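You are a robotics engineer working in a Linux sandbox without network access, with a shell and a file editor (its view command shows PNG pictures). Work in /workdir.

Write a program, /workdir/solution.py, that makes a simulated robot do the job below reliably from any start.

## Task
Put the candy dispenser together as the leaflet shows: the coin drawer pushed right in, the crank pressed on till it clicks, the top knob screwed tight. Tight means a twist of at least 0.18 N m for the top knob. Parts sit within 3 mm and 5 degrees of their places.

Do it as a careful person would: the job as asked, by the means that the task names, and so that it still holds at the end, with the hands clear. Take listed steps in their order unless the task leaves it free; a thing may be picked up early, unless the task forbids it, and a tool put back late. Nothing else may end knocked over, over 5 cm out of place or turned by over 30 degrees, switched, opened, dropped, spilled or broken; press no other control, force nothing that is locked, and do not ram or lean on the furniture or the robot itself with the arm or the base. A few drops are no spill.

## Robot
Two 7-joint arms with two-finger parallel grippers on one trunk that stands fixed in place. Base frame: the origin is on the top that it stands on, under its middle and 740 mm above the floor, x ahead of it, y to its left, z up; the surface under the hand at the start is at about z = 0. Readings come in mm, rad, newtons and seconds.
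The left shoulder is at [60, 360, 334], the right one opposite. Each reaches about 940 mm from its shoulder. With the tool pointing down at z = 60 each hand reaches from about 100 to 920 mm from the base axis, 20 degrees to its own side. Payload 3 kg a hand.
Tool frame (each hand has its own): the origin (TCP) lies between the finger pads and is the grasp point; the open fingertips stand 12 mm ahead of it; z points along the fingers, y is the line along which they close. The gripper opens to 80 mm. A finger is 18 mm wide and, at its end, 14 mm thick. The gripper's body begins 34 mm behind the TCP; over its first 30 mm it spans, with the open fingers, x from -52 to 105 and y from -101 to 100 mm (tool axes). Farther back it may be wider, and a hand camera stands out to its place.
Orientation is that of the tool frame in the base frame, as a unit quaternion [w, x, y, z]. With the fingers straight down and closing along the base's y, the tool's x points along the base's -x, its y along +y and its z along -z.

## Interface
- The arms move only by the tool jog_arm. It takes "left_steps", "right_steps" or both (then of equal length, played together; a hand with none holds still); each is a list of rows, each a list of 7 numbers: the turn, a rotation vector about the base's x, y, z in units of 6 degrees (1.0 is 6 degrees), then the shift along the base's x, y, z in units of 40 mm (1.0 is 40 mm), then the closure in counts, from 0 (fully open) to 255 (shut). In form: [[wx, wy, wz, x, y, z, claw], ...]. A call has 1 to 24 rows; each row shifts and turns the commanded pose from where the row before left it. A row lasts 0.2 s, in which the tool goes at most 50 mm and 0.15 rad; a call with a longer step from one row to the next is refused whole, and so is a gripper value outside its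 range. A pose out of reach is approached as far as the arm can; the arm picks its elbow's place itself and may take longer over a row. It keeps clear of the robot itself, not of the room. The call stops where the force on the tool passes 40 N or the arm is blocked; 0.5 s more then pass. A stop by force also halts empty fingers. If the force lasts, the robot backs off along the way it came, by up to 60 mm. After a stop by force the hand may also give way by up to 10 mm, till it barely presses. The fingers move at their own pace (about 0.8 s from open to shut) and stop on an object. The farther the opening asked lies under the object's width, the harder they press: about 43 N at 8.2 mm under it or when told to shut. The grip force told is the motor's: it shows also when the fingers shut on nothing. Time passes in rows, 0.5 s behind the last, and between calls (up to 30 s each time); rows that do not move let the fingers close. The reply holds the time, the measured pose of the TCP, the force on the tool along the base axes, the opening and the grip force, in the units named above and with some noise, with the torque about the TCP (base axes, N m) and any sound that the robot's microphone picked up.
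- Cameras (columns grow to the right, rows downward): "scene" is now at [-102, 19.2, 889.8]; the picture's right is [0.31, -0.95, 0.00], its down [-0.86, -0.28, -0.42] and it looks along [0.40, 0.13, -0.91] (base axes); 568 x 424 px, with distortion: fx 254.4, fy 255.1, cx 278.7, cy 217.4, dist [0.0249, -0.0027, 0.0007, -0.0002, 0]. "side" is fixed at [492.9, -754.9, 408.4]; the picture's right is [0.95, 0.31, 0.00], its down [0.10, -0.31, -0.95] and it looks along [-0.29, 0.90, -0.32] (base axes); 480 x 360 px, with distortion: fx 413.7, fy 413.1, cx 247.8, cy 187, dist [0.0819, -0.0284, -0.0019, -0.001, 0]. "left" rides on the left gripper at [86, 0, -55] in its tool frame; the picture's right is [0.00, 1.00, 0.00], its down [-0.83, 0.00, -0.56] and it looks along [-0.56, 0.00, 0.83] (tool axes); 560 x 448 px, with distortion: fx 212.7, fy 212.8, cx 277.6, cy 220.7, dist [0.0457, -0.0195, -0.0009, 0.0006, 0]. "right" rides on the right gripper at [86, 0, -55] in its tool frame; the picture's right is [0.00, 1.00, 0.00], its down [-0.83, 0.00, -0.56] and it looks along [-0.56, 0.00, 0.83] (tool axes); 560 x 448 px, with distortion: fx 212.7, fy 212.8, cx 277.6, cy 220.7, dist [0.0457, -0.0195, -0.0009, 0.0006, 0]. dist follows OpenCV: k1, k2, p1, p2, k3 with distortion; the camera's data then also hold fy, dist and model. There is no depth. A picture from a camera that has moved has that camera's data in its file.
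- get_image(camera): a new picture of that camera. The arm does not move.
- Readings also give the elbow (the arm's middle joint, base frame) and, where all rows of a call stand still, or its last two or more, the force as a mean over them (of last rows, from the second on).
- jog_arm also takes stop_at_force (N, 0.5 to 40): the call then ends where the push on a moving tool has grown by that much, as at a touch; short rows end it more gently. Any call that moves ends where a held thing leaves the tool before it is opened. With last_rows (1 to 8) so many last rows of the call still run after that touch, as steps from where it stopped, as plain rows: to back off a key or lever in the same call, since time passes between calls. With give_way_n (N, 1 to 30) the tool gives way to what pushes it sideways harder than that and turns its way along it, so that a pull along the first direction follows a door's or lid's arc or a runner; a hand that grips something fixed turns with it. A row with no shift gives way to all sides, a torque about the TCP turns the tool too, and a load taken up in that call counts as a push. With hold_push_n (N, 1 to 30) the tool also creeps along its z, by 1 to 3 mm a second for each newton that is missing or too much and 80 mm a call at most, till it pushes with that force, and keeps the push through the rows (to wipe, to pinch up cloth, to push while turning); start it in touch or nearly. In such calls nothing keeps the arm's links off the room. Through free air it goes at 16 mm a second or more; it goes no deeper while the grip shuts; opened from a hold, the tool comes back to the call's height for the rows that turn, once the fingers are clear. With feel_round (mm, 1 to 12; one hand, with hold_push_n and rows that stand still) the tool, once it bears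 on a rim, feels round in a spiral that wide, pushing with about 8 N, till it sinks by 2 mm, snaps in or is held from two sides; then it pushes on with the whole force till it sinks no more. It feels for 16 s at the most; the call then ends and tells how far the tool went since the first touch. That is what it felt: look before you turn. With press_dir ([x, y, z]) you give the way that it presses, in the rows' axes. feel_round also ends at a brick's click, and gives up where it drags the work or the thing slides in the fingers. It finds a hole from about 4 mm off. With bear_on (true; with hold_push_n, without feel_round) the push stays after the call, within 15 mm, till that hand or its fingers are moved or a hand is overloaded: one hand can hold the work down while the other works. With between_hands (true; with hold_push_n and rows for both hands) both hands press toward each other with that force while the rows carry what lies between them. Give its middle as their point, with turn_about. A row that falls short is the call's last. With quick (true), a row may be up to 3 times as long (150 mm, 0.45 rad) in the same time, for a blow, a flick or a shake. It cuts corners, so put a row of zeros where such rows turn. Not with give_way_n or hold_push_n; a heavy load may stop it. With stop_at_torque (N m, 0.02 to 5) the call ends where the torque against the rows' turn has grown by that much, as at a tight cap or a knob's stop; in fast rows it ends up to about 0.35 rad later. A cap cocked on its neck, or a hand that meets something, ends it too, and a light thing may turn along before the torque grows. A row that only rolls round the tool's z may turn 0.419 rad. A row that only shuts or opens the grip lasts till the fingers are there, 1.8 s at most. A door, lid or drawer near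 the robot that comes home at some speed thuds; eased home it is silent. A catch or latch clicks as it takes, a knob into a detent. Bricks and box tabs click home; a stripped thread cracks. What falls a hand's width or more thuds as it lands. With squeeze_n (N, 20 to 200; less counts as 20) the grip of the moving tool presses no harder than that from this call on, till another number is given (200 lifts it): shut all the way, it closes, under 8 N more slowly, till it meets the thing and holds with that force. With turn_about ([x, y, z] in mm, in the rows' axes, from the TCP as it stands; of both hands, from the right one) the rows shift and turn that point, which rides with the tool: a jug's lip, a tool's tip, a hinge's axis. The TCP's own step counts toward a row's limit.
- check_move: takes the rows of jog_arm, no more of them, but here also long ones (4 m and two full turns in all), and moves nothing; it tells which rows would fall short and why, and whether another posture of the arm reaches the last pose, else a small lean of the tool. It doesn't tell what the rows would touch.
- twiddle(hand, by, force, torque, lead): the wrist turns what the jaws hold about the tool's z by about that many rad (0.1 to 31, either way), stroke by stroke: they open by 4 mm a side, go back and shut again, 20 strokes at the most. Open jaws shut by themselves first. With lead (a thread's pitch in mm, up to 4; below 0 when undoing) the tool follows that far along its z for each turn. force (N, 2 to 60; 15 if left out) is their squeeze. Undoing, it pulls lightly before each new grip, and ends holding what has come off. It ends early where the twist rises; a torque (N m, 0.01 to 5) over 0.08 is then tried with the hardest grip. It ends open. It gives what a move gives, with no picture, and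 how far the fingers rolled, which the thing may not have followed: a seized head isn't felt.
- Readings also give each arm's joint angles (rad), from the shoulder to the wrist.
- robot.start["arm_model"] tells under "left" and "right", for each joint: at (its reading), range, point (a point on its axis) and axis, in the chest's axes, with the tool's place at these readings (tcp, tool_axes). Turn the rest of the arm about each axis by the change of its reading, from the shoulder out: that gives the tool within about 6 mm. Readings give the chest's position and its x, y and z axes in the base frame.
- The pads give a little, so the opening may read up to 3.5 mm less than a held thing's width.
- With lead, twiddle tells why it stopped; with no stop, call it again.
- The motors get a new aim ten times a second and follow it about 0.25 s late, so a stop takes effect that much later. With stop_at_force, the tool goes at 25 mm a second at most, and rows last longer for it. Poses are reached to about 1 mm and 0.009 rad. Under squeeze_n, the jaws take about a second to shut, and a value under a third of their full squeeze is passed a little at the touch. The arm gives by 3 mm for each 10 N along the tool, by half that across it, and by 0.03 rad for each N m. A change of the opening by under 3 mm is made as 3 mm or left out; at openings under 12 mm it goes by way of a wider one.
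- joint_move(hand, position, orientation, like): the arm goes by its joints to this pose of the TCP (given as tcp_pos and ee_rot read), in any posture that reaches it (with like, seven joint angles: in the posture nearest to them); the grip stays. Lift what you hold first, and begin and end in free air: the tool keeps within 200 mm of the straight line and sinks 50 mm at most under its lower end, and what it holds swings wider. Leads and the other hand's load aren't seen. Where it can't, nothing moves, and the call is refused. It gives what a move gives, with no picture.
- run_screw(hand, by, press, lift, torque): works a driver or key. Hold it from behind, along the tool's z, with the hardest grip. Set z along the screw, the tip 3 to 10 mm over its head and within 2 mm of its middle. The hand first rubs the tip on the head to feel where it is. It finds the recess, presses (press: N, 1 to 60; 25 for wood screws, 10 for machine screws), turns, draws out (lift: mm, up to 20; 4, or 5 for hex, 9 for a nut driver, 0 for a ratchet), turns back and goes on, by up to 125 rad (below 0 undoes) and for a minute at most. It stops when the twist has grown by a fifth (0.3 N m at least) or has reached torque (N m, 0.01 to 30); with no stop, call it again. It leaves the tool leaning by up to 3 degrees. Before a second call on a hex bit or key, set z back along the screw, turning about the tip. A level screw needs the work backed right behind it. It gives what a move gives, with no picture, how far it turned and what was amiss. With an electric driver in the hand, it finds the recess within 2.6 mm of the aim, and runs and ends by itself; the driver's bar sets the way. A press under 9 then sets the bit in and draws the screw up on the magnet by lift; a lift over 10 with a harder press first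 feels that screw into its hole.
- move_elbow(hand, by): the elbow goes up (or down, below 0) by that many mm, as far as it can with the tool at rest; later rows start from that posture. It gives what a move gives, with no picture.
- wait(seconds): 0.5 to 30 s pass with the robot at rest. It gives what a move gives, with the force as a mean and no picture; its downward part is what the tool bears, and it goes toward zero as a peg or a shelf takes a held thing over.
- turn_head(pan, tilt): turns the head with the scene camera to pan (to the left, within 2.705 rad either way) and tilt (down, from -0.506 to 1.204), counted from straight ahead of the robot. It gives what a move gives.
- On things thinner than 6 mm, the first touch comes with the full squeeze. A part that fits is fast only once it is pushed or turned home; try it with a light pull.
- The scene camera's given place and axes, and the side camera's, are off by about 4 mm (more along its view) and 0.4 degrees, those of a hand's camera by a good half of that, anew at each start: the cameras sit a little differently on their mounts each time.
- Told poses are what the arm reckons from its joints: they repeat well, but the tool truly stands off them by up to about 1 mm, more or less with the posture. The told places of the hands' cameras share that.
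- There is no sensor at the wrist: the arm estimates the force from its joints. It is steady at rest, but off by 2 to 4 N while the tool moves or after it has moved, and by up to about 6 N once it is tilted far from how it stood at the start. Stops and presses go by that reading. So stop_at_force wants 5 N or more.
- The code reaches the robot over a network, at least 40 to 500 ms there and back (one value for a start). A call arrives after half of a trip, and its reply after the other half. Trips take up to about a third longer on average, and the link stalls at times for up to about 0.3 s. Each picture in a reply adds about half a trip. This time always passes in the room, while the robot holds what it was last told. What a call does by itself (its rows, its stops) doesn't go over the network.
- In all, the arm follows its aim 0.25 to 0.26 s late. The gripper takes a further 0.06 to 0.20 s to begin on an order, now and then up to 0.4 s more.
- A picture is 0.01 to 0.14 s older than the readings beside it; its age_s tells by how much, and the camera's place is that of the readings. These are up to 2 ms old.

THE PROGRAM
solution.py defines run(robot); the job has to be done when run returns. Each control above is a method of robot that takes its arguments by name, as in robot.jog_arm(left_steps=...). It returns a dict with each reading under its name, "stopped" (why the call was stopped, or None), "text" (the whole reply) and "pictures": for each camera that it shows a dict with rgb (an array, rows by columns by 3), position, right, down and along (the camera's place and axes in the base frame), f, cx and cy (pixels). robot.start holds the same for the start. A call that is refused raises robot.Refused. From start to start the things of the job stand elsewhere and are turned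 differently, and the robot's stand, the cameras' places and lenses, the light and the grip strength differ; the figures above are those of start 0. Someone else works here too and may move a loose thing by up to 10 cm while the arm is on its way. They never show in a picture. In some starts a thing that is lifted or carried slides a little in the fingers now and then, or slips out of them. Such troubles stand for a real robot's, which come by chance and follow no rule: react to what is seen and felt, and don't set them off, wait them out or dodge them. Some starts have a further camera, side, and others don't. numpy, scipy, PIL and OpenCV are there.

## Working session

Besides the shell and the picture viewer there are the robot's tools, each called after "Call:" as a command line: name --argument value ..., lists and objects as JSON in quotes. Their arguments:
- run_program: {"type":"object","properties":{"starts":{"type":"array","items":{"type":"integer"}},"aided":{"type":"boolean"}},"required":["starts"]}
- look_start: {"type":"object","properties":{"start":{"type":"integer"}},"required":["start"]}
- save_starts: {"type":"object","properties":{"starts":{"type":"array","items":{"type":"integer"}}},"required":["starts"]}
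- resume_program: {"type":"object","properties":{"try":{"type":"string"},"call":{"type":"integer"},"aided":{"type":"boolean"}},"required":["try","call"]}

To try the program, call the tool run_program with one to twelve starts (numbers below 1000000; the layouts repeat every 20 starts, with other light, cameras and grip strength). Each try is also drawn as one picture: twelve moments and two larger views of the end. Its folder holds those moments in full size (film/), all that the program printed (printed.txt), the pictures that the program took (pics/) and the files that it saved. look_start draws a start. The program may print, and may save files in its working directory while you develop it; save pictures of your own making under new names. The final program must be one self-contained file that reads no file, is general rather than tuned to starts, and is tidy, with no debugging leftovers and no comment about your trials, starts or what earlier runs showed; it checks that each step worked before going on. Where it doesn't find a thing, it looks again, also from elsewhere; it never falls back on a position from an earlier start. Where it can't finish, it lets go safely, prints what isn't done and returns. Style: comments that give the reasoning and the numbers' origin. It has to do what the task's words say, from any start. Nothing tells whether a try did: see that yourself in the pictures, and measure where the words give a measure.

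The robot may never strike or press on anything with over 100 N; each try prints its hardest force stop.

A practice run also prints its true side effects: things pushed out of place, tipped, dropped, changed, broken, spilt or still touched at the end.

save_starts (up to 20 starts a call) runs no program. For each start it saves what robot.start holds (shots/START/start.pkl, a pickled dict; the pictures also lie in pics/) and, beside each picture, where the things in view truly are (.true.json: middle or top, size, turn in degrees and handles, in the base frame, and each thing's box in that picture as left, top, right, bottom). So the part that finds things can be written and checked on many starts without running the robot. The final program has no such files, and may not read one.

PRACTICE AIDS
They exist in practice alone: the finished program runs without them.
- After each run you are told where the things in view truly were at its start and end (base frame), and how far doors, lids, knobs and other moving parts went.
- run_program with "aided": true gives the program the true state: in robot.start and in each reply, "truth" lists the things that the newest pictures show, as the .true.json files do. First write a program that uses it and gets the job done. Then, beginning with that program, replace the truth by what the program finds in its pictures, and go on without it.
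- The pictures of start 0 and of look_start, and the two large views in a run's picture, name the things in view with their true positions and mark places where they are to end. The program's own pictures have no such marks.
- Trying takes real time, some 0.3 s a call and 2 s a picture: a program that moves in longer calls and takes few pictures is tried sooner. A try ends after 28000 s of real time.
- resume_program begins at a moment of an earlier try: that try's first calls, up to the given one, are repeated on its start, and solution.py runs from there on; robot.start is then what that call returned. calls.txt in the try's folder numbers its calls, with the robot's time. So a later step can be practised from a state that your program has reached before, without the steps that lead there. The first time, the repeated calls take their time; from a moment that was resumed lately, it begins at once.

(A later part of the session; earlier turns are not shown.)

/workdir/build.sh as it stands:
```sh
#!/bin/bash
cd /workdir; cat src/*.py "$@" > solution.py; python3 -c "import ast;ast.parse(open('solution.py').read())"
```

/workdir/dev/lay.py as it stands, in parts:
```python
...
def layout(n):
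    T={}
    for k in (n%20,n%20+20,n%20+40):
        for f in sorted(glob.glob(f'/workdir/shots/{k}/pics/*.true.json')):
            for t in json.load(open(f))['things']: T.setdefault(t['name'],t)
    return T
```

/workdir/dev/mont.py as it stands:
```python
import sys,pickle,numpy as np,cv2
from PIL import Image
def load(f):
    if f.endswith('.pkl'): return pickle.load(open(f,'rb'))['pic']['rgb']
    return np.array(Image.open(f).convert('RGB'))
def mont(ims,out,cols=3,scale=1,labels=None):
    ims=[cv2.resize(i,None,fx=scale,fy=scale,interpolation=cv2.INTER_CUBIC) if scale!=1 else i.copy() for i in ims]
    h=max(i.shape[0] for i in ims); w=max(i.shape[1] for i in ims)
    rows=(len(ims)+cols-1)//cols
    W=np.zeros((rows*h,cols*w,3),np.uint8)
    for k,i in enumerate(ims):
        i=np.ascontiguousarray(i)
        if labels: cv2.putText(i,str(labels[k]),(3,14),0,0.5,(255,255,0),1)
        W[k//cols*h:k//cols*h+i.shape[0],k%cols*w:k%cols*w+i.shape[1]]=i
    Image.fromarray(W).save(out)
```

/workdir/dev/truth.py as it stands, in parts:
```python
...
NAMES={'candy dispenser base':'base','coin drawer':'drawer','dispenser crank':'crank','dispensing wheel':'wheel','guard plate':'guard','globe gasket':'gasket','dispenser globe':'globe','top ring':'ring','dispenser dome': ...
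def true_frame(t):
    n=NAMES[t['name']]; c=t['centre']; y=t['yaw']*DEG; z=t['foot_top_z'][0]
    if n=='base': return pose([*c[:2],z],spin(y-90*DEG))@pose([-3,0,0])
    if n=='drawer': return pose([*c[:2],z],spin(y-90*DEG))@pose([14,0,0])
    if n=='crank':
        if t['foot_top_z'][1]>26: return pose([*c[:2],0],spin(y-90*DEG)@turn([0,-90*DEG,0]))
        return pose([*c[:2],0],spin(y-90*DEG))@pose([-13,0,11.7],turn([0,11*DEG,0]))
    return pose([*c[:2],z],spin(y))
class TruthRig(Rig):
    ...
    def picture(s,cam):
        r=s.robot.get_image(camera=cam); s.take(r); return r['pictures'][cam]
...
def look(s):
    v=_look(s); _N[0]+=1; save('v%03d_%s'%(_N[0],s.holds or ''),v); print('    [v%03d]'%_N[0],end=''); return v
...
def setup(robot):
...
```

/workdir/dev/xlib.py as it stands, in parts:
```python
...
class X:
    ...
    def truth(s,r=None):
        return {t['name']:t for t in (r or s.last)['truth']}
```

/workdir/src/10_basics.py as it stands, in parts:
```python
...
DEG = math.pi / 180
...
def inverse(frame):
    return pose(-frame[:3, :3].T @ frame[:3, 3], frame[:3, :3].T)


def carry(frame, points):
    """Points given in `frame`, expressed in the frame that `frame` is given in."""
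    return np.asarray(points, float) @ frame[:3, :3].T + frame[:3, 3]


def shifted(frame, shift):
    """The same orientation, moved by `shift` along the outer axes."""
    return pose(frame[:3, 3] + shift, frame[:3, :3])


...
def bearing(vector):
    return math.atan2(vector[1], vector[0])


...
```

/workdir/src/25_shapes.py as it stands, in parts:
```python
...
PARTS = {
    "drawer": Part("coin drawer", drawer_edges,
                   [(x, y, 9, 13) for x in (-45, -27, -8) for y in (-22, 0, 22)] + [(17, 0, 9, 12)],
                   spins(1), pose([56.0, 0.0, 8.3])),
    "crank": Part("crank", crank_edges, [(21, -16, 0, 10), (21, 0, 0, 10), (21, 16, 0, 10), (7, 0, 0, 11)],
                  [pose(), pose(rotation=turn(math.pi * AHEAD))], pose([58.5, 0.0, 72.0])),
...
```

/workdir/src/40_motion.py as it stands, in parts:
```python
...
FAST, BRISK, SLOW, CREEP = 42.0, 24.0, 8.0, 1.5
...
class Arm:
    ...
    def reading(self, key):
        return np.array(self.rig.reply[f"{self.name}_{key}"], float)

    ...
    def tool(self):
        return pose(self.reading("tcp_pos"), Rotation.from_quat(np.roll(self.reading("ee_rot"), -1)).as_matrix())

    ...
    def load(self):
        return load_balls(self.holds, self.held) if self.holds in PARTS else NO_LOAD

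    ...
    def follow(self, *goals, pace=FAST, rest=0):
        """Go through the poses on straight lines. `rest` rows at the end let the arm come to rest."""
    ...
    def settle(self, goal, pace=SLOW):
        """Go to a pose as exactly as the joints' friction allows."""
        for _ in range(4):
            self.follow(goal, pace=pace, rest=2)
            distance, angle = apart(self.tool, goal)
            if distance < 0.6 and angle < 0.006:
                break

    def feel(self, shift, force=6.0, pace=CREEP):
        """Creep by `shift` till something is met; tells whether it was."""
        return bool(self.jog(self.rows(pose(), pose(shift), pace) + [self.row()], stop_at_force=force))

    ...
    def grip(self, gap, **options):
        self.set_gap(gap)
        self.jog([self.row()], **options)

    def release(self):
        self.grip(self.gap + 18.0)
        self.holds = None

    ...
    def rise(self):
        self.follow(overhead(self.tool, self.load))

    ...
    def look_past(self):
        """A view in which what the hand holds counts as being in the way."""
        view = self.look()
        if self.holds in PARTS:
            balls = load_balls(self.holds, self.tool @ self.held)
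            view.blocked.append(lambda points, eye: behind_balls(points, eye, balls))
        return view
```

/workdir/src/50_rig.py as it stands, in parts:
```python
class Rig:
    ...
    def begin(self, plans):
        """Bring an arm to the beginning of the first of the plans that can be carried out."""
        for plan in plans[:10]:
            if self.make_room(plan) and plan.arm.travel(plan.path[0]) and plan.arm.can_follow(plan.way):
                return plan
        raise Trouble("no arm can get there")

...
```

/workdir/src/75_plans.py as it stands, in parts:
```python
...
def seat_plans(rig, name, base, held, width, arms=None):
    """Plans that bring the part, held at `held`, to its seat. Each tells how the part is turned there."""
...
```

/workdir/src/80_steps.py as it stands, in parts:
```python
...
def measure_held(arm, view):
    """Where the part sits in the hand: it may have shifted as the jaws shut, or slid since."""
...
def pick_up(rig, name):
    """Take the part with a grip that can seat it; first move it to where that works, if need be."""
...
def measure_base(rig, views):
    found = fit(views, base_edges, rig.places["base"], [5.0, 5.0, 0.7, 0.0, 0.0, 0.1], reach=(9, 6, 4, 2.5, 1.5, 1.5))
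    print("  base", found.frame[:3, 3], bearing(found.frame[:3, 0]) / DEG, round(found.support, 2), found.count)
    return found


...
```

```bash
cd /workdir && cat src/70_grips.py src/75_plans.py src/80_steps.py
```

```text
# ---------------------------------------------------------------------------
# How each part is held, and the way that it takes to its seat
# ---------------------------------------------------------------------------

HOVER = 65.0   # mm over a grip from which the hand's camera has the whole part in view


class Grip:
    """The tool's pose in the part's frame, the opening to come with, and the width between the pads."""

    def __init__(self, tool, opening, width, cost=0.0):
        self.tool, self.opening, self.width, self.cost = tool, opening, width, cost


def over(point, floor, heading, lean):
    """A tool pose above `point` whose fingers' lowest corner (9 x 12.3 mm from the TCP) is at height `floor`."""
    return tool_pose([*point, floor + 12.3 * math.cos(lean) + 9.0 * abs(math.sin(lean))], heading, lean)


def crank_grips(frame):
    """Across the ends of its bar, so that the pads line it up. The leans are those that it has on the pin."""
    grips, middle = [], carry(frame, 21.3 * AHEAD)
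    for twin in PARTS["crank"].twins:
        for lean in (-15, -19, -30, -40, 33, 40, 48, 56, 62):
            tool = frame @ twin @ tool_pose([0.0, 0.0, 0.0], 0.0 if lean < 0 else math.pi, lean * DEG)
            if tool[2, 2] < -0.5:
                tool = over(middle[:2], max(middle[2] - 11.0, 1.2), bearing(tool[:3, 0]), math.asin(tool[2, 0]))
                grips.append(Grip(inverse(frame) @ tool, 70.0, 46.0))
    return grips


def round_grips(name, leans):
    """Rings are taken by their wall: they are wider than the jaws open, and the gasket would squash."""
    radius, floor, opening, width = {
        "wheel": (0.0, 10.5, 50.0, 22.0), "guard": (0.0, 4.0, 50.0, 22.0), "gasket": (44.5, 1.2, 32.0, 7.0),
        "globe": (0.0, 99.4, 80.0, 66.0), "ring": (37.6, 4.0, 30.0, 6.0), "dome": (0.0, 16.5, 56.0, 27.0),
        "knob": (0.0, 8.0, 56.0, 27.0)}[name]
    headings = (-90, 90) if radius else range(0, 120, 15) if name in ("wheel", "guard") else (0,)
    return [Grip(over((radius, 0.0), floor, heading * DEG, lean * DEG), opening, width)
            for heading in headings for lean in leans]


def seating_grips(name, frame):
    """The grips with which the part, lying at `frame`, can be brought to its seat.

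    The rod is longer than the fingers. With a lean of over 45 degrees it passes between the
    hand's body and its camera, so whatever has to go far down the rod is held that way.
    """
    if name == "drawer":
        return [Grip(over((19.0, 0.0), 1.8, 0.0 if lean < 0 else math.pi, lean * DEG), 44.0, 15.0)
                for lean in (-26, -20, 45)]
    if name == "crank":
        return crank_grips(frame)
    return round_grips(name, (47,) if name in ("wheel", "guard", "gasket") else (0,))


def fetching_grips(name, frame):
    """The grips that are good enough to move the part to another place on the table."""
    leans = (-27, -14, 0, 15, 30, 42, 51)
    if name == "drawer":     # by its handle, across its tray, or by its back wall
        holds = [((17.0, 0.0), 1.8, 0, 44.0, 15.0), ((-20.0, 0.0), 3.0, 0, 80.0, 58.0), ((-53.0, 0.0), 6.0, 90, 24.0, 3.0)]
    elif name == "crank":    # by the ends of its bar, or across one of them
        middle, _, height = carry(resting(frame), 21.3 * AHEAD)
        holds = [((middle, 0.0), max(height - 9.0, 1.2), 0, 70.0, 46.0)]
        holds += [((middle, side * 19.0), max(height - 9.0, 1.2), 90, 40.0, 13.0) for side in (-1, 1)]
    else:
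        return round_grips(name, leans)
    to_part = inverse(resting(frame))
    return [Grip(to_part @ over(point, floor, (heading + side) * DEG, lean * DEG), opening, width, cost=0.4 * k)
            for k, (point, floor, heading, opening, width) in enumerate(holds) for side in (0, 180) for lean in leans
            # Fingers on the drawer's handle must not lean over its front plate.
            if not (name == "drawer" and k == 0 and lean * math.cos(side * DEG) > 16)]


def resting(frame):
    """The same height and tilt, but at the origin, with the y axis (which is level) along y."""
    return pose(frame[2, 3] * UP, spin(math.pi / 2 - bearing(frame[:3, 1])) @ frame[:3, :3])


# How high over its seat a part is let go: where the rod would reach the hand, or a finger the base.
LET_GO = {"wheel": 72.0, "guard": 56.0, "gasket": 2.5, "globe": 0.0, "ring": 3.0, "dome": 0.0, "knob": 0.0}


def route(name):
    """The part's poses in the base's frame, from where it waits while the base is measured to where it is let go."""
    seat = PARTS[name].seat
    if name == "drawer":   # the hand's back would meet the base on the last 22 mm
        return [shifted(seat, [95.0, 0.0, 25.0]), shifted(seat, 62.0 * AHEAD), shifted(seat, 22.0 * AHEAD)]
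    if name == "crank":
        return [shifted(seat, 50.0 * AHEAD), shifted(seat, 16.0 * AHEAD), seat]
    return [shifted(seat, (ROD_TOP + 20.0 - seat[2, 3]) * UP), shifted(seat, LET_GO[name] * UP)]


def pick_ways(tool):
    """Straight down to a grip or, for a leaning hand, also along its fingers, under what overhangs."""
    hover, back = shifted(tool, HOVER * UP), tool @ pose(-170.0 * UP)
    ways = [[overhead(hover), overhead(hover), hover, tool]]
    if tool[2, 2] > -0.95:
        ways.append([overhead(back), back, tool @ pose(-HOVER * UP), tool])
    return ways


def lookouts(tool, base):
    """Two poses beside `tool` from which the camera sees the rod past the load, from ways 90 degrees apart."""
    camera = tool @ MOUNT
    ahead = level(bearing(camera[:3, 2]))
    shift = (base[:3, 3] - camera[:3, 3]) * [1.0, 1.0, 0.0] - 50.0 * ahead
    return [shifted(tool, shift + side * 52.0 * np.cross(UP, ahead)) for side in (-1, 1)]


def seat_way(name, base, twin, held):
    """The tool's way when it holds the part at `held` and sets it turned by `twin`."""
    tools = [base @ stop @ twin @ inverse(held) for stop in route(name)]
    if name not in ("drawer", "crank"):
        tools = lookouts(tools[0], base) + tools
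    return [overhead(tools[0], load_balls(name, held)), *tools]


# ---------------------------------------------------------------------------
# Choosing the arm, the grip and, where need be, a better place for a part
# ---------------------------------------------------------------------------

def grouped(grips):
    """The grips that come with the same opening, so that they can be planned together."""
    return [[grip for grip in grips if grip.opening == opening] for opening in {grip.opening for grip in grips}]


def pick_plans(rig, name, frame, grips, arms=None):
    """Plans that come down on the part at `frame`, the best first. Each tells its grip."""
    twins = [pose()] if name == "crank" else PARTS[name].twins
    found = []
    for group in grouped(grips):
        offers = [(way, grip) for grip in group for twin in twins for way in pick_ways(frame @ twin @ grip.tool)]
        for plan in rig.plans([way for way, _ in offers], arms, gap=group[0].opening, load=NO_LOAD,
                              blocks=rig.blocks((name,))):
            plan.grip = offers[plan.index][1]
            plan.cost += plan.grip.cost
            found.append(plan)
    return sorted(found, key=lambda plan: plan.cost)


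def seat_plans(rig, name, base, held, width, arms=None):
    """Plans that bring the part, held at `held`, to its seat. Each tells how the part is turned there."""
    twins = PARTS[name].twins
    found = rig.plans([seat_way(name, base, twin, held) for twin in twins], arms, gap=width + 16.0,
                      load=load_balls(name, held), blocks=rig.blocks((name, "base")), tall=rig.base_blocks(base))
    for plan in found:
        plan.twin = twins[plan.index]
    return found


def seating_costs(rig, name, frame, base):
    """What it costs to seat the part, for each pair of an arm and a grip that can do it."""
    costs = {}
    for grip in seating_grips(name, frame):
        for plan in seat_plans(rig, name, base, inverse(grip.tool), grip.width)[::-1]:
            costs[plan.arm, grip] = plan.cost
    return costs


def direct_plans(rig, name, frame, costs):
    """Plans that pick the part up at `frame` such that it can be seated without a change of grip."""
    found = []
    for arm in rig.arms:
        for plan in pick_plans(rig, name, frame, [grip for user, grip in costs if user is arm], [arm]):
            plan.cost += costs[arm, plan.grip]
            found.append(plan)
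    return sorted(found, key=lambda plan: plan.cost)


def free_spots(rig, name, near):
    """Places on the table with room round them and within easy reach, the best first."""
    spots = np.array([(x, y, 0.0) for x in range(170, 620, 30) for y in range(-540, 541, 30)])
    spots = spots[rig.on_table(spots, 90.0)]
    blocks = rig.blocks((name,)) + rig.fixed
    size = np.max(np.linalg.norm(PARTS[name].balls[:, :2], axis=1) + PARTS[name].balls[:, 3])
    for_part = room_left(spots[:, None] + 5 * UP, np.array([size]), blocks)
    for_hand = room_left(spots[:, None] + 90 * UP, np.zeros(1), blocks)
    reach = np.min([np.linalg.norm((spots - arm.chain.points[1])[:, :2], axis=1) for arm in rig.arms], 0)
    merit = (np.minimum(for_part, 50.0) + 0.6 * np.minimum(for_hand, 190.0) - 0.5 * np.maximum(400.0 - reach, 0.0)
             - 0.04 * np.linalg.norm(spots[:, :2] - near[:2], axis=1))
    chosen = []
    for k in np.argsort(-merit):
        if for_part[k] > 18.0 and all(np.linalg.norm(spots[k] - spot) > 65.0 for spot in chosen):
            chosen.append(spots[k])
    return chosen[:14]


def turns_on_table(name, frame, spot):
    """The poses in which the part can be laid down at that spot, as it lies now but turned."""
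    count = 12 if name in ("drawer", "crank") else 1
    return [shifted(twin @ resting(frame), spot) for twin in spins(count)]


def fetch_plans(rig, name, frame, costs):
    """Plans that pick the part up to lay it where a direct plan works. Each tells that pose."""
    picks = {}
    for plan in pick_plans(rig, name, frame, fetching_grips(name, frame)):
        picks.setdefault((plan.arm, plan.grip), plan)
    picks = [plan for arm in rig.arms for plan in [plan for plan in picks.values() if plan.arm is arm][:4]]
    found = []
    for tried, spot in enumerate(free_spots(rig, name, frame[:3, 3]) if picks else []):
        for goal in turns_on_table(name, frame, spot):
            onward = direct_plans(rig, name, goal, costs)
            for pick in picks if onward else []:
                for plan in pick_plans(rig, name, goal, [pick.grip], [pick.arm])[:1]:
                    option = Plan(pick.arm, pick.index, pick.way, pick.path, pick.cost + plan.cost + onward[0].cost)
                    option.grip, option.goal = pick.grip, goal
                    found.append(option)
        if found and min(plan.cost for plan in found) < min(pick.cost for pick in picks) + 1.0 + 0.7 * tried:
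            break
    return sorted(found, key=lambda plan: plan.cost)


# ---------------------------------------------------------------------------
# Taking a part and laying it down
# ---------------------------------------------------------------------------

def measure_lying(name, views, guess):
    """The pose of a part on the table: only its place and its turn about the upright are open."""
    rest, edges = resting(guess), PARTS[name].edges
    to_part = inverse(rest)
    turns = 0.2 if len(PARTS[name].twins) < 24 else 0.0
    found = best_fit(views, lambda eye, up: edges(carry(to_part, eye), rest[2, :3]).placed(rest), guess @ to_part,
                     [6.0, 6.0, 0.02, 0.0, 0.0, turns], reach=(9, 6, 4, 2.5, 1.5, 1.5))
    return Fit(found.frame @ rest, found.support, found.count)


def measure_held(arm, view):
    """Where the part sits in the hand: it may have shifted as the jaws shut, or slid since."""
    part = PARTS[arm.holds]
    turns = 0.03 if len(part.twins) < 24 else 0.0
    found = fit([view], part.edges, arm.tool @ arm.held, [1.5, 1.5, 1.5, 0.03, 0.03, turns])
    change = inverse(arm.tool @ arm.held) @ found.frame
    print("  in hand", arm.holds, change[:3, 3], turn_vector(change[:3, :3]) / DEG, round(found.support, 2), found.count, arm.gap)
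    return found


def come_down(arm, tool):
    """Go on to a pose at the table; the last stretch, where the fingers could meet something, by feel."""
    distance = apart(arm.tool, tool)[0]
    arm.follow(between(tool, arm.tool, min(26.0 / distance, 1.0)), pace=SLOW * 1.5, rest=1)
    if arm.feel(tool[:3, 3] - arm.tool[:3, 3], force=8.0, pace=2.5):
        return False
    if apart(arm.tool, tool)[0] > 0.7:
        arm.settle(tool)
    return True


def take(rig, name, plans):
    """Pick the part up by the first plan that works out, after a close look. Gives that plan."""
    plan = rig.begin(plans)
    arm, grip, (*above, hover, tool) = plan.arm, plan.grip, plan.way
    arm.set_gap(grip.opening)
    arm.follow(*above, hover, rest=2)
    found = measure_lying(name, [arm.look()], rig.places[name])
    move = found.frame @ inverse(rig.places[name])
    print(" take", name, arm.name, "lean", round(math.asin(tool[2, 0]) / DEG), found.frame[:3, 3], apart(move @ tool, tool), round(found.support, 2), found.count)
    rig.places[name] = found.frame
    tool = move @ tool
    if not come_down(arm, tool):
        raise Trouble(f"a finger met something on its way to the {PARTS[name].title}")
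    # The jaws centre it between them, so it can be off only in the other two directions.
    held = shifted(inverse(tool) @ found.frame, (inverse(arm.tool) @ tool)[:3, 3] * [1.0, 0.0, 1.0])
    arm.grip(0.0)
    print("  gap", arm.gap, arm.force, arm.reading("grip_force"))
    if not grip.width - 5.0 < arm.gap < grip.width + 3.0:
        raise Trouble(f"the jaws did not shut on the {PARTS[name].title}")
    arm.holds, arm.held = name, held
    del rig.places[name]
    arm.follow(between(arm.tool, hover, 0.2), pace=SLOW)
    arm.follow(hover, pace=BRISK, rest=2)
    found = measure_held(arm, arm.look())
    arm.follow(*above[::-1])
    return plan


def lay_down(rig, arm, goal):
    """Lay what the hand holds on the table at `goal`."""
    name = arm.holds
    twins = [pose()] if name == "crank" else PARTS[name].twins
    ways = [way for twin in twins for way in pick_ways(goal @ twin @ inverse(arm.held))]
    plan = rig.begin(rig.plans(ways, [arm], gap=arm.gap + 20.0, load=NO_LOAD, blocks=rig.blocks()))
    *above, hover, tool = plan.way
    arm.follow(*above, hover, rest=1)
    come_down(arm, shifted(tool, 0.5 * UP))
    rig.places[name] = tool @ arm.held
    arm.release()
    arm.follow(between(arm.tool, hover, 0.4), pace=SLOW)
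    arm.follow(hover, *above[::-1])


def pick_up(rig, name):
    """Take the part with a grip that can seat it; first move it to where that works, if need be."""
    costs = seating_costs(rig, name, rig.places[name], rig.places["base"])
    plans = direct_plans(rig, name, rig.places[name], costs)
    if not plans:
        plan = take(rig, name, fetch_plans(rig, name, rig.places[name], costs))
        lay_down(rig, plan.arm, plan.goal)
        plans = direct_plans(rig, name, rig.places[name], costs)
    return take(rig, name, plans).arm


# ---------------------------------------------------------------------------
# Seating the parts
# ---------------------------------------------------------------------------

def measure_base(rig, views):
    found = fit(views, base_edges, rig.places["base"], [5.0, 5.0, 0.7, 0.0, 0.0, 0.1], reach=(9, 6, 4, 2.5, 1.5, 1.5))
    print("  base", found.frame[:3, 3], bearing(found.frame[:3, 0]) / DEG, round(found.support, 2), found.count)
    return found


def stack(rig, arm):
    """Bring the part down over the rod."""
    name = arm.holds
    plan = rig.begin(seat_plans(rig, name, rig.places["base"], arm.held, arm.gap, [arm]))
    views = []
    arm.follow(plan.way[0])
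    for lookout in plan.way[1:3]:
        arm.follow(lookout, pace=BRISK, rest=2)
        views.append(arm.look_past())
    base = rig.places["base"] = measure_base(rig, views).frame
    bottom = 257.0 if "dome" in rig.built else 232.0
    rod = fit(views, lambda eye, up: rod_edges(eye, up, bottom), base, [1.5, 1.5, 0.0, 0.0, 0.0, 0.0], reach=(4, 2.5, 1.5, 1.5))
    print("  rod", rod.frame[:3, 3] - base[:3, 3], round(rod.support, 2), rod.count)
    if name != "globe":
        base = rod.frame
    for view in views:
        view.blocked = []
    found = measure_held(arm, views[-1])
    if name != "globe":
        arm.held = inverse(arm.tool) @ found.frame
    seat = base @ PARTS[name].seat @ plan.twin

    def tool_at(height):
        return shifted(seat, (height - PARTS[name].seat[2, 3]) * UP) @ inverse(arm.held)

    def height():
        return (arm.tool @ arm.held)[2, 3] - base[2, 3]

    def report(tag):
        print("  ", tag, (inverse(base) @ arm.tool @ arm.held)[:3, 3], arm.force)

    last = PARTS[name].seat[2, 3] + LET_GO[name]
    arm.follow(tool_at(ROD_TOP + 20.0), pace=BRISK)
    if name in ("wheel", "guard", "dome", "knob"):
        arm.settle(tool_at(ROD_TOP + 4.0))
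        report("over")
        goal = max(ROD_TOP - 10.0, last) if name != "knob" else 250.0
        met = arm.feel(tool_at(goal)[:3, 3] - arm.tool[:3, 3], pace=1.0)
        report(f"in {met}")
        if name == "knob":
            return
        met = arm.feel(tool_at(last)[:3, 3] - arm.tool[:3, 3], force=8.0, pace=4.0 if name != "dome" else 2.0)
        report(f"down {met}")
    else:
        arm.follow(tool_at(last + 20.0), pace=SLOW * 1.5, rest=2)
        views = [arm.look_past()]
        measure_base(rig, views)
        views[0].blocked = []
        measure_held(arm, views[0])
        arm.settle(tool_at(last + 10.0))
        report("over")
        met = arm.feel(tool_at(last)[:3, 3] - arm.tool[:3, 3])
        report(f"down {met}")
    arm.release()
    rig.built.append(name)
    arm.follow(shifted(arm.tool, 15.0 * UP), pace=SLOW)
    arm.follow(shifted(arm.tool, 50.0 * UP), pace=BRISK, rest=2)
    found = fit([arm.look()], PARTS[name].edges, seat, [1.5, 1.5, 3.0, 0.03, 0.03, 0.2 if name in ("wheel", "guard") else 0.0])
    change = inverse(seat) @ found.frame
    print("  seated", change[:3, 3], turn_vector(change[:3, :3]) / DEG, round(found.support, 2), found.count)
    arm.rise()
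```

```bash
cd /workdir && cat dev/truth.py dev/fake.py dev/t1.py dev/why.py dev/vis.py dev/e11.py dev/e10.py dev/lay.py
```

```text
import pickle
np.set_printoptions(precision=2,suppress=True,linewidth=200)
NAMES={'candy dispenser base':'base','coin drawer':'drawer','dispenser crank':'crank','dispensing wheel':'wheel','guard plate':'guard','globe gasket':'gasket','dispenser globe':'globe','top ring':'ring','dispenser dome':'dome','top knob':'knob','leaflet':'leaflet'}
def true_frame(t):
    n=NAMES[t['name']]; c=t['centre']; y=t['yaw']*DEG; z=t['foot_top_z'][0]
    if n=='base': return pose([*c[:2],z],spin(y-90*DEG))@pose([-3,0,0])
    if n=='drawer': return pose([*c[:2],z],spin(y-90*DEG))@pose([14,0,0])
    if n=='crank':
        if t['foot_top_z'][1]>26: return pose([*c[:2],0],spin(y-90*DEG)@turn([0,-90*DEG,0]))
        return pose([*c[:2],0],spin(y-90*DEG))@pose([-13,0,11.7],turn([0,11*DEG,0]))
    return pose([*c[:2],z],spin(y))
class TruthRig(Rig):
    def take(s,r):
        s.T=getattr(s,'T',{})
        for t in r.get('truth',[]):
            n=NAMES[t['name']]; s.T[n]=t
            if n not in s.built and all(a.holds!=n for a in s.arms) and (n not in s.places or np.linalg.norm((s.places[n]-true_frame(t))[:2,3])>5): s.places[n]=true_frame(t)
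    def picture(s,cam):
        r=s.robot.get_image(camera=cam); s.take(r); return r['pictures'][cam]
    def call(s,name,**k):
        Rig.call(s,name,**k)
        for l in s.reply['text'].split('\n'):
            if 'heard' in l or 'stopped' in l or 'felt' in l: print('   >',l[:250])
def save(name,v): pickle.dump(dict(rgb=v.rgb,f=v.focal[0],fy=v.focal[1],cx=v.centre[0],cy=v.centre[1],dist=v.dist,camera=v.camera,tool=v.tool,gap=v.gap),open(name+'.pkl','wb'))

_look=Arm.look; _N=[0]
def look(s):
    v=_look(s); _N[0]+=1; save('v%03d_%s'%(_N[0],s.holds or ''),v); print('    [v%03d]'%_N[0],end=''); return v
Arm.look=look
def setup(robot):
    g=TruthRig(robot); g.take(robot.start)
    for a in g.arms: f=true_mount(robot.start['pictures'][a.name],80); a.mount=f.frame; print('mount',f.support)
    for a in g.arms: a.follow(shifted(a.tool,[0,0,100]))
    for a in g.arms: g.park(a)
    g.picture('scene')
    if len(g.places)<11:
        for a in g.arms: g.picture(a.name)
    print(sorted(g.places)); return g

def resume(robot,n,built,places=None):
    """dev only: pick up in the middle of an earlier try"""
    st=pickle.load(open(f'/workdir/shots/{n}/start.pkl','rb'))
    robot.start.setdefault('arm_model',st['arm_model'])
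    g=TruthRig(robot); g.built=list(built)
    for a in g.arms: a.mount=true_mount(st['pictures'][a.name],80).frame
    import json,glob
    for k in (n%20,n%20+20,n%20+40):
        for f in sorted(glob.glob(f'/workdir/shots/{k}/pics/*.true.json')): g.take(dict(truth=json.load(open(f))['things']))
    g.places.update(places or {}); g.picture('scene'); return g
from lay import layout
class Fake:
    class Refused(Exception): pass
    def __init__(s,n):
        s.start=pickle.load(open(f'/workdir/shots/{n}/start.pkl','rb')); s.T=layout(n); s.start['truth']=list(s.T.values())
        s.ch={h:Chain(s.start,h) for h in HANDS}; s.q={h:np.array(s.start[h+'_joint angles']) for h in HANDS}; s.gap={h:80. for h in HANDS}; s.log=[]
    def rep(s):
        r=dict(stopped=None,text='',clock=0)
        for h in HANDS:
            t=s.ch[h].frames(s.q[h])[0][0]
            r[h+'_tcp_pos']=t[:3,3]; r[h+'_ee_rot']=np.roll(Rotation.from_matrix(t[:3,:3]).as_quat(),1); r[h+'_joint angles']=s.q[h]; r[h+'_finger_gap']=s.gap[h]; r[h+'_wrist_force']=[0,0,0]
        return r
    def jog_arm(s,**k):
        for h in HANDS:
            t=s.ch[h].frames(s.q[h])[0][0]
            for row in k.get(h+'_steps',[]):
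                t=pose(t[:3,3]+40*np.array(row[3:6]),turn(np.array(row[:3])*6*DEG)@t[:3,:3]); s.gap[h]=80*(1-row[6]/255)
                s.q[h]=s.ch[h].solve(t,s.q[h][None],3)[0][0]
        return s.rep()
    def joint_move(s,hand,position,orientation,like):
        s.q[hand]=s.ch[hand].solve(pose(position,Rotation.from_quat(np.roll(orientation,-1)).as_matrix()),np.array([like]),5)[0][0]; return s.rep()
    def check_move(s,**k): return dict(text='')
    def get_image(s,camera): return dict(pictures=s.start['pictures'],truth=s.start['truth'])
exec(open('/workdir/dev/vis.py').read())
import time
exec(open('/workdir/dev/fake.py').read()); exec(open('/workdir/dev/truth.py').read())
for n in [int(a) for a in sys.argv[1:]] or range(20):
    g=TruthRig(Fake(n)); g.take(g.robot.start); out=[]; t0=time.time()
    base=g.places['base']
    for name,part in PARTS.items():
        F=g.places[name]; C=seating_costs(g,name,F,base)
        if not C: res='NOSEAT'+('' if pick_plans(g,name,F,fetching_grips(name,F)) else '+NOPICK')
        else:
            P=direct_plans(g,name,F,C)
            if P: res='%s%.1f'%(P[0].arm.name[0].upper(),P[0].cost)
            else:
                P=fetch_plans(g,name,F,C)
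                res='f%s%.1f(%d,%d)'%(P[0].arm.name[0].upper(),P[0].cost,*P[0].goal[:2,3]) if P else 'FAIL'+('' if pick_plans(g,name,F,fetching_grips(name,F)) else '+NOPICK')
        del g.places[name]
        out.append(name[:3]+' '+res); g.built.append(name)
    print(n,' | '.join(out),round(time.time()-t0,1),flush=True)
def why(a,ways,gap,load=NO_LOAD,near=()):
    other=(a.other.chain.points[1:2],np.array([75.]))
    poses=sample_ways(ways); hr=a.hand_room(poses,gap,load,a.rig.blocks(near)).min(1)
    print(a.name,'hand_room',np.sort(hr)[::-1][:8].round(0),(hr>=0).sum(),len(hr))
    for k in np.flatnonzero(hr>=0)[::max(1,int((hr>=0).sum()//4))]:
        q=np.vstack([a.joints,a.chain.seeds(poses[k,-1,:3,3])]); deepest=int(np.argmin(poses[k,:,2,3]))
        q=a.chain.solve(poses[k,deepest],q,24,ease=.15)[0]
        for s in range(deepest,-1,-1): q=a.chain.solve(poses[k,s],q,2)[0]
        E=[];
        for s in range(poses.shape[1]):
            q,e,f=a.chain.solve(poses[k,s],q,2); E.append([-e,np.minimum(q-a.chain.low,a.chain.high-q).min(1),f,a.link_room(q,gap,load,a.rig.blocks(near),other)])
        E=np.min(E,0); sc=np.minimum.reduce([(E[0]+.01)*30,E[1]-.06,(E[2]-.07)*3,E[3]/100]); b=np.argmax(sc)
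        print('  way',k,'lean %.0f head %.0f'%(math.degrees(math.asin(poses[k,-1,2,0])),bearing(poses[k,-1,:3,0])/DEG),'err,slack,free,room',E[:,b],q[b])
import sys,glob,pickle,json; sys.path.insert(0,'/workdir/dev')
from mont import mont
for _f in sorted(glob.glob('/workdir/src/*.py')): exec(compile(open(_f).read(),_f,'exec'))
np.set_printoptions(precision=2,suppress=True,linewidth=200)
def draw(view,shape,frame,size=None,scale=4,hide=True,flip=True,extra=()):
    e=shape(carry(inverse(frame),view.eye),frame[2,:3]).placed(frame)
    if hide: e=e.only(~view.hidden(e.point))
    px=view.pixels(e.point); px=px[view.inside(px)]
    if len(px)==0: px=np.array([view.centre])
    c=(px.min(0)+px.max(0))/2; r=max((px.max(0)-px.min(0)).max()/2*1.2,20)
    S=size or int(2*r*scale); s=S/(2*r)
    M=np.array([[s,0,S/2-s*c[0]],[0,s,S/2-s*c[1]]])
    im=cv2.warpAffine(view.rgb,M,(S,S),flags=cv2.INTER_CUBIC)
    for p in px@M[:,:2].T+M[:,2]: cv2.circle(im,(int(p[0]*16),int(p[1]*16)),16,(0,255,255),-1,cv2.LINE_AA,4)
    return im[::-1,::-1].copy() if flip else im
def told(pic): return pose(pic['position'],Rotation.from_matrix(np.array([pic['right'],pic['down'],pic['along']]).T).as_matrix())
def LV(f):
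    d=pickle.load(open(f if f.endswith('.pkl') else f+'.pkl','rb')); return View(d,d['camera'],d['tool'],d['gap'])
def plane(v,o,a,b,ar,br,s,grid=None):
    u=np.arange(ar[0],ar[1],s); w=np.arange(br[1],br[0],-s)
    P=np.asarray(o,float)+u[None,:,None]*np.asarray(a,float)+w[:,None,None]*np.asarray(b,float)
    m=v.pixels(P).astype(np.float32)
    im=cv2.remap(v.rgb,m[...,0],m[...,1],cv2.INTER_CUBIC)
    im=(255*(im/255.)**0.6).astype(np.uint8)
    if grid:
        ov=im.copy()
        for g in np.arange(np.ceil(ar[0]/grid)*grid,ar[1],grid):
            X=int(round((g-ar[0])/s)); cv2.line(ov,(X,0),(X,im.shape[0]),(0,255,255),1)
        for g in np.arange(np.ceil(br[0]/grid)*grid,br[1],grid):
            Y=int(round((br[1]-g)/s)); cv2.line(ov,(0,Y),(im.shape[1],Y),(0,255,255),1)
        im=cv2.addWeighted(im,0.75,ov,0.25,0)
        for g in np.arange(np.ceil(ar[0]/grid/2)*grid*2,ar[1],grid*2): cv2.putText(im,'%g'%g,(int((g-ar[0])/s)-8,im.shape[0]-4),0,0.35,(255,255,0),1)
        for g in np.arange(np.ceil(br[0]/grid/2)*grid*2,br[1],grid*2): cv2.putText(im,'%g'%g,(0,int((br[1]-g)/s)+4),0,0.35,(255,255,0),1)
    return im
def side(v,c,ar,br,s,grid=5):
    d=np.asarray(c,float)-v.eye; a=level(bearing(d)-math.pi/2); return plane(v,c,a,UP,ar,br,s,grid)
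def zoom(v,c,r,S=400):
    px=v.pixels(np.asarray(c,float)); k=S/(2*r*v.focal[0]/((np.asarray(c)-v.eye)@v.camera[:3,2]))
    M=np.array([[-k,0,S/2+k*px[0]],[0,-k,S/2+k*px[1]]]); im=cv2.warpAffine(v.rgb,M,(S,S),flags=cv2.INTER_CUBIC); return (255*(im/255.)**0.7).astype(np.uint8)
def run(robot):
    g=resume(robot,16,['wheel','guard','gasket','globe','ring','dome']); a=g.arms[0]
    for tq in (0.07,0.12,0.18,0.25,0.32,0.4,0.5,0.65,0.8):
        g.call('twiddle',hand=a.name,by=4,force=40,torque=tq,lead=1.0); r=g.reply; g.take(r)
        print(tq,r['fingers rolled'],r['strokes'],r['left_moment'],[(g.T[k]['yaw'],g.T[k]['foot_top_z'][0]) for k in ('knob','base','dome','globe')],a.tool[:3,3])
    a.holds=None; a.set_gap(a.gap); a.follow(shifted(a.tool,60*UP),pace=SLOW)
def run(robot):
    g=Rig(robot)
    for a in g.arms: a.follow(shifted(a.tool,[0,0,130]))
    print(g.left.parkings())
    for a in g.arms: g.park(a)
    g.picture('scene'); print(g.T.keys())
    def shots(n,specs,z,arms,tag=None):
        f=g.frame(n)
        for i,(h,lean,dist) in enumerate(specs):
            ways=[]; DH=[0,15,-15,30,-30]
            for dh in DH:
                t=look_pose(arms[0],f[:3,3]+z*UP,dist,bearing(f[:3,0])+(h+dh)*DEG,lean*DEG); ways.append([overhead(t),t])
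            try: p=g.begin(g.plans(ways,arms,extra=np.abs(DH)/15))
            except Trouble: print('skip',n,i); continue
            p.arm.follow(*p.way,rest=3); print(n,i,p.arm.name,p.index,round(p.cost,2),p.arm.joints-p.path[-1])
            save(f'{tag or n}_{i}',p.arm.look()); p.arm.follow(p.way[0])
    f=g.frame('base'); rod=carry(f,[0,3,250]); new=pose([340,-150,0],spin(-10*DEG)); move=new@inverse(f)
    ways=[]
    for h in range(0,360,30):
        t=tool_pose(rod,h*DEG); ways.append([overhead(t),t,shifted(t,45*UP),shifted(move@t,45*UP),move@t,overhead(move@t)])
    p=g.begin(g.plans(ways,near=('base',),gap=40)); a=p.arm; print(a.name,p.index,p.cost)
    a.grip(40); a.follow(p.way[0],p.way[1],pace=BRISK,rest=2); a.grip(0); print(g.reply['text']); a.follow(p.way[2],pace=SLOW); print(a.force,a.gap); g.picture(a.name); print(g.T['base']); g.call('wait',seconds=3); g.picture(a.name); print(g.T['base'])
    a.follow(p.way[3],pace=15); a.follow(shifted(p.way[4],4*UP),pace=SLOW); a.feel(-8*UP,force=10); print(a.tool[:3,3],a.force)
    a.grip(80); a.follow(p.way[5]); g.picture('scene'); g.picture(a.name); print(g.T['base'])
    if isinstance(robot,globals().get('Fake',int)): robot.T['candy dispenser base'].update(centre=[340,-150,134],yaw=-10)
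    shots('base',[(-90,-30,190),(-55,-25,200),(-125,-25,200),(-20,-20,210),(-160,-20,210),(90,-10,240),(-90,-45,190),(-70,0,230),(-110,25,330)],60,g.arms)
    shots('base',[(0,-30,150),(120,-30,150),(240,-20,150),(0,10,150)],255,g.arms,'rod')
    shots('base',[(-90,-10,170),(90,0,190),(180,0,190)],120,g.arms,'collar')
    shots('wheel',[(0,20,140),(0,-15,150),(120,-15,150),(240,-15,150)],10,g.arms)
    shots('drawer',[(0,15,150),(-90,-10,150),(0,-15,150),(90,-10,150),(180,-15,150),(-45,-25,150),(45,-25,150),(135,-25,150),(-135,-25,150)],10,g.arms)
import json,glob,numpy as np
def layout(n):
    T={}
    for k in (n%20,n%20+20,n%20+40):
        for f in sorted(glob.glob(f'/workdir/shots/{k}/pics/*.true.json')):
            for t in json.load(open(f))['things']: T.setdefault(t['name'],t)
    return T
```

```bash
cd /workdir && ls runs shots/0 shots/0/pics && cat > dev/t2.py <<'E'
exec(open('/workdir/dev/vis.py').read())
exec(open('/workdir/dev/fake.py').read()); exec(open('/workdir/dev/truth.py').read())
for n in range(20):
    T=layout(n); s='%2d '%n
    for k,t in T.items():
        F=true_frame(t); nm=NAMES[k]
        s+='%s(%d,%d%s) '%(nm[:3],F[0,3],F[1,3],(',%d'%(bearing(F[:3,0])/DEG) if nm in('base','drawer','leaflet') else (',%d%s'%(bearing(F[:3,1])/DEG-90,'U' if t['foot_top_z'][1]>26 else '') if nm=='crank' else '')))
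    st=pickle.load(open(f'/workdir/shots/{n}/start.pkl','rb'))
    print(s, 'side' in st['pictures'])
E
python3 dev/t2.py
```

```text
runs:
002_start1
003_start2
004_start2
005_start4
006_start6
007_start6
008_start3
009_start6
012_start4
013_start18
014_start18
015_start4
016_start24
017_start16
017_start6
018_start16
019_start16
020_start16
021_start16

shots/0:
pics
start.pkl

shots/0/pics:
000_left.json
000_left.png
000_left.true.json
000_right.json
000_right.png
000_right.true.json
000_scene.json
000_scene.png
000_scene.true.json
000_side.json
000_side.png
000_side.true.json
 0 bas(404,8,-169) whe(105,510) gua(224,-260) gas(135,20) glo(439,307) rin(371,-134) dom(386,570) dra(298,299,-101) cra(285,-102,-205U) kno(69,-169) lea(593,-85,-91)  True
 1 bas(400,371,-171) whe(254,275) gua(75,-183) gas(139,104) glo(491,203) rin(260,-47) dom(367,620) dra(142,562,18) cra(301,-316,-59) kno(416,-130) lea(594,-120,-89)  True
 2 bas(219,140,-65) whe(211,299) gua(63,-184) gas(184,-17) glo(479,302) rin(393,1) dom(453,538) dra(250,603,13) cra(332,-183,-15) kno(293,9) lea(592,-123,-89)  True
 3 bas(200,177,-60) whe(200,322) gua(371,90) gas(147,20) glo(463,273) rin(337,-142) dom(406,436) dra(174,561,-42) cra(62,-183,14) kno(190,-196) lea(548,-196,-91)  True
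 4 bas(158,-146,-55) whe(238,32) gua(353,-512) gas(210,-329) glo(459,7) rin(398,-381) dom(497,208) dra(185,232,-53) cra(160,-615,58) kno(109,-455) lea(594,-420,-89)  True
 5 bas(303,30,-114) whe(97,105) gua(286,-437) gas(325,-132) glo(464,212) rin(489,-39) dom(436,397) dra(216,234,-69) cra(252,-259,-146) kno(108,-211) lea(522,-364,-92)  True
 6 bas(329,0,-89) whe(141,-73) gua(298,-438) gas(384,-301) glo(199,156) rin(476,19) dom(418,368) dra(192,461,112) cra(221,-229,-68) kno(230,-135) lea(566,-272,-88)  True
 7 bas(310,-168,-13) whe(78,-129) gua(355,-518) gas(196,-416) glo(382,43) rin(391,-366) dom(477,248) dra(185,170,167) cra(291,-422,23) kno(258,-296) lea(597,-429,-89)  True
 8 bas(291,150,-180) whe(159,229) gua(404,-152) gas(198,-17) glo(511,252) rin(255,-204) dom(380,444) dra(218,372,-80) cra(112,-213,-10) kno(343,30) lea(583,-102,-89)  True
 9 bas(176,25,12) whe(136,183) gua(263,-469) gas(344,43) glo(467,202) rin(357,-88) dom(324,434) dra(295,272,26) cra(299,-264,-43) kno(207,-279) lea(538,-167,-93)  True
10 bas(151,72,159) whe(259,298) gua(266,-353) gas(282,-156) glo(411,213) rin(412,0) dom(445,492) dra(277,449,53) cra(153,-210,-158) kno(224,-241) lea(594,-220,-89)  True
11 bas(209,223,-92) whe(133,40) gua(92,-107) gas(339,-120) glo(486,277) rin(462,20) dom(341,429) dra(277,7,-128) cra(329,-349,11) kno(276,-269) lea(563,-279,-95)  True
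12 bas(291,50,-180) whe(133,186) gua(290,-96) gas(150,-173) glo(466,196) rin(155,-3) dom(427,397) dra(309,389,-73) cra(308,-405,-225) kno(306,-211) lea(554,-250,-79)  True
13 bas(195,-52,-148) whe(122,109) gua(359,-116) gas(218,-291) glo(412,59) rin(408,-506) dom(412,323) dra(272,335,114) cra(355,-275,-13) kno(310,-264) lea(588,-308,-89)  True
14 bas(230,159,-109) whe(271,312) gua(261,-148) gas(179,-26) glo(422,315) rin(385,136) dom(401,463) dra(203,452,111) cra(52,-149,62) kno(377,-87) lea(525,-211,-92)  True
15 bas(253,-163,-176) whe(238,249) gua(224,-313) gas(123,92) glo(496,307) rin(312,-1) dom(381,539) dra(229,527,-139) cra(362,-300,-121) kno(374,-165) lea(569,-67,-93)  True
16 bas(410,66,-112) whe(164,-57) gua(331,-354) gas(238,99) glo(373,261) rin(330,-136) dom(421,407) dra(230,415,53) cra(118,-162,-144) kno(251,-43) lea(573,-250,-89)  True
17 bas(417,91,-14) whe(251,-76) gua(307,-322) gas(263,66) glo(454,267) rin(395,-123) dom(320,428) dra(296,246,-12) cra(147,-262,-49) kno(266,-191) lea(588,-212,-89)  True
18 bas(370,9,71) whe(180,212) gua(358,-271) gas(190,91) glo(370,320) rin(237,-116) dom(342,528) dra(184,457,111) cra(403,-428,-194) kno(103,-187) lea(583,-245,-89)  True
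19 bas(182,137,-117) whe(187,297) gua(390,-142) gas(251,-47) glo(371,258) rin(390,117) dom(328,443) dra(204,405,-76) cra(81,-196,-109) kno(134,-88) lea(576,-106,-86)  True
```

View /workdir/start0/pics/000_scene.png

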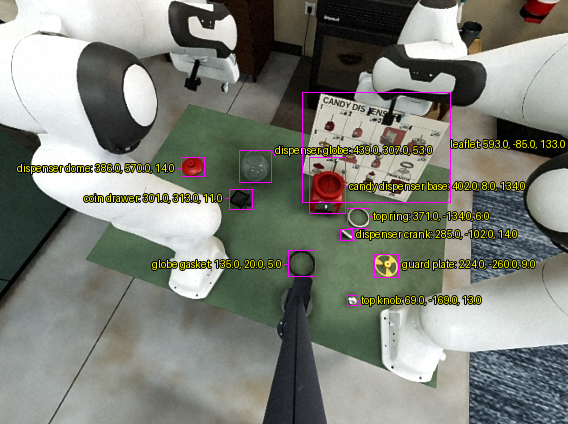

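```bash
cd /workdir && cat > dev/e12.py <<'E'
def rep(g,arm,tag):
    g.picture('scene'); T=g.T; b=true_frame(T['candy dispenser base'] if 'candy dispenser base' in T else T['base'])
    s=''
    for n in ('drawer','crank'):
        t=T[n]; s+=' %s %s %s'%(n,carry(inverse(b),t['centre']),np.round(t['foot_top_z'],1))
    print('  ',tag,'F',arm.force,'M',arm.reading('moment'),'base',b[:3,3],round(bearing(b[:3,0])/DEG,1),s, 'own',(inverse(g.places['base'])@arm.tool@arm.held)[:3,3] if arm.holds else carry(inverse(g.places['base']),arm.tool[:3,3]))
def front(g,arm):
    name=arm.holds
    plan=g.begin(seat_plans(g,name,g.places['base'],arm.held,arm.gap,[arm])); print('seat lean',math.asin(plan.way[-1][2,0])/DEG,plan.cost)
    arm.follow(plan.way[0]); arm.follow(plan.way[1],pace=BRISK,rest=2)
    v=[]
    for s in (-25,25):
        arm.follow(shifted(plan.way[1],g.places['base'][:3,1]*s),pace=BRISK,rest=3); v.append(arm.look_past())
    base=g.places['base']=measure_base(g,v).frame
    v[-1].blocked=[]; f=measure_held(arm,v[-1]); 
    return plan,base,f
def run(robot):
    g=setup(robot)
    arm=pick_up(g,'drawer'); plan,base,f=front(g,arm)
    seat=base@PARTS['drawer'].seat; X=base[:3,0]
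    def at(d): return shifted(seat,d*X)@inverse(arm.held)
    arm.settle(at(60)); v=arm.look_past(); measure_base(g,[v]); v.blocked=[]; measure_held(arm,v); rep(g,arm,'before')
    met=arm.feel(-12*X,pace=1.0); rep(g,arm,'in %s'%met); arm.look()
    met=arm.feel(at(22)[:3,3]-arm.tool[:3,3],force=8,pace=2.5); rep(g,arm,'deep %s'%met); arm.look()
    arm.release(); g.built.append('drawer'); t=arm.tool
    arm.follow(shifted(t,32*X),pace=SLOW,rest=1); rep(g,arm,'released'); arm.look(); arm.grip(0)
    for k in range(9):
        met=arm.feel(-6*X,force=15,pace=1.5); rep(g,arm,'push %s'%met)
        if met: break
    arm.look(); arm.follow(shifted(arm.tool,50*X),pace=SLOW,rest=2); arm.look(); arm.rise()
    g.places['base']=true_frame(g.T['base'])
    arm=pick_up(g,'crank'); plan,base,f=front(g,arm)
    seat=base@PARTS['crank'].seat@plan.twin; X=base[:3,0]
    def at(d): return shifted(seat,d*X)@inverse(arm.held)
    arm.settle(at(15)); v=arm.look_past(); measure_base(g,[v]); v.blocked=[]; measure_held(arm,v); rep(g,arm,'before')
    for k in range(8):
        met=arm.feel(-3*X,force=20,pace=1.0); rep(g,arm,'push %s'%met)
        if met: break
    arm.look(); arm.grip(70); arm.holds=None; arm.follow(shifted(arm.tool,50*X),pace=SLOW,rest=2); arm.look(); rep(g,arm,'end'); arm.rise()
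E
./build.sh dev/truth.py dev/e12.py; OMP_NUM_THREADS=1 python3 dev/t1.py 3 6 11 18
```

```text
3 dra L3.2 | cra L1.4 | whe L2.2 | gua fL0.4(590,510) | gas L0.6 | glo R0.2 | rin R0.8 | dom fL0.4(470,270) | kno fL0.2(470,210) 26.1
6 dra L3.7 | cra L4.5 | whe L0.8 | gua R0.2 | gas L0.2 | glo R0.1 | rin L1.0 | dom L1.5 | kno L2.2 11.5
11 dra R6.0 | cra fL1.4(590,510) | whe R1.0 | gua L0.6 | gas R0.2 | glo R0.8 | rin R0.4 | dom fL1.3(500,270) | kno fL0.5(470,150) 31.5
18 dra fL3.5(590,450) | cra L2.8 | whe R0.6 | gua L0.3 | gas R0.2 | glo R0.2 | rin L0.2 | dom L3.0 | kno L0.6 17.1
```

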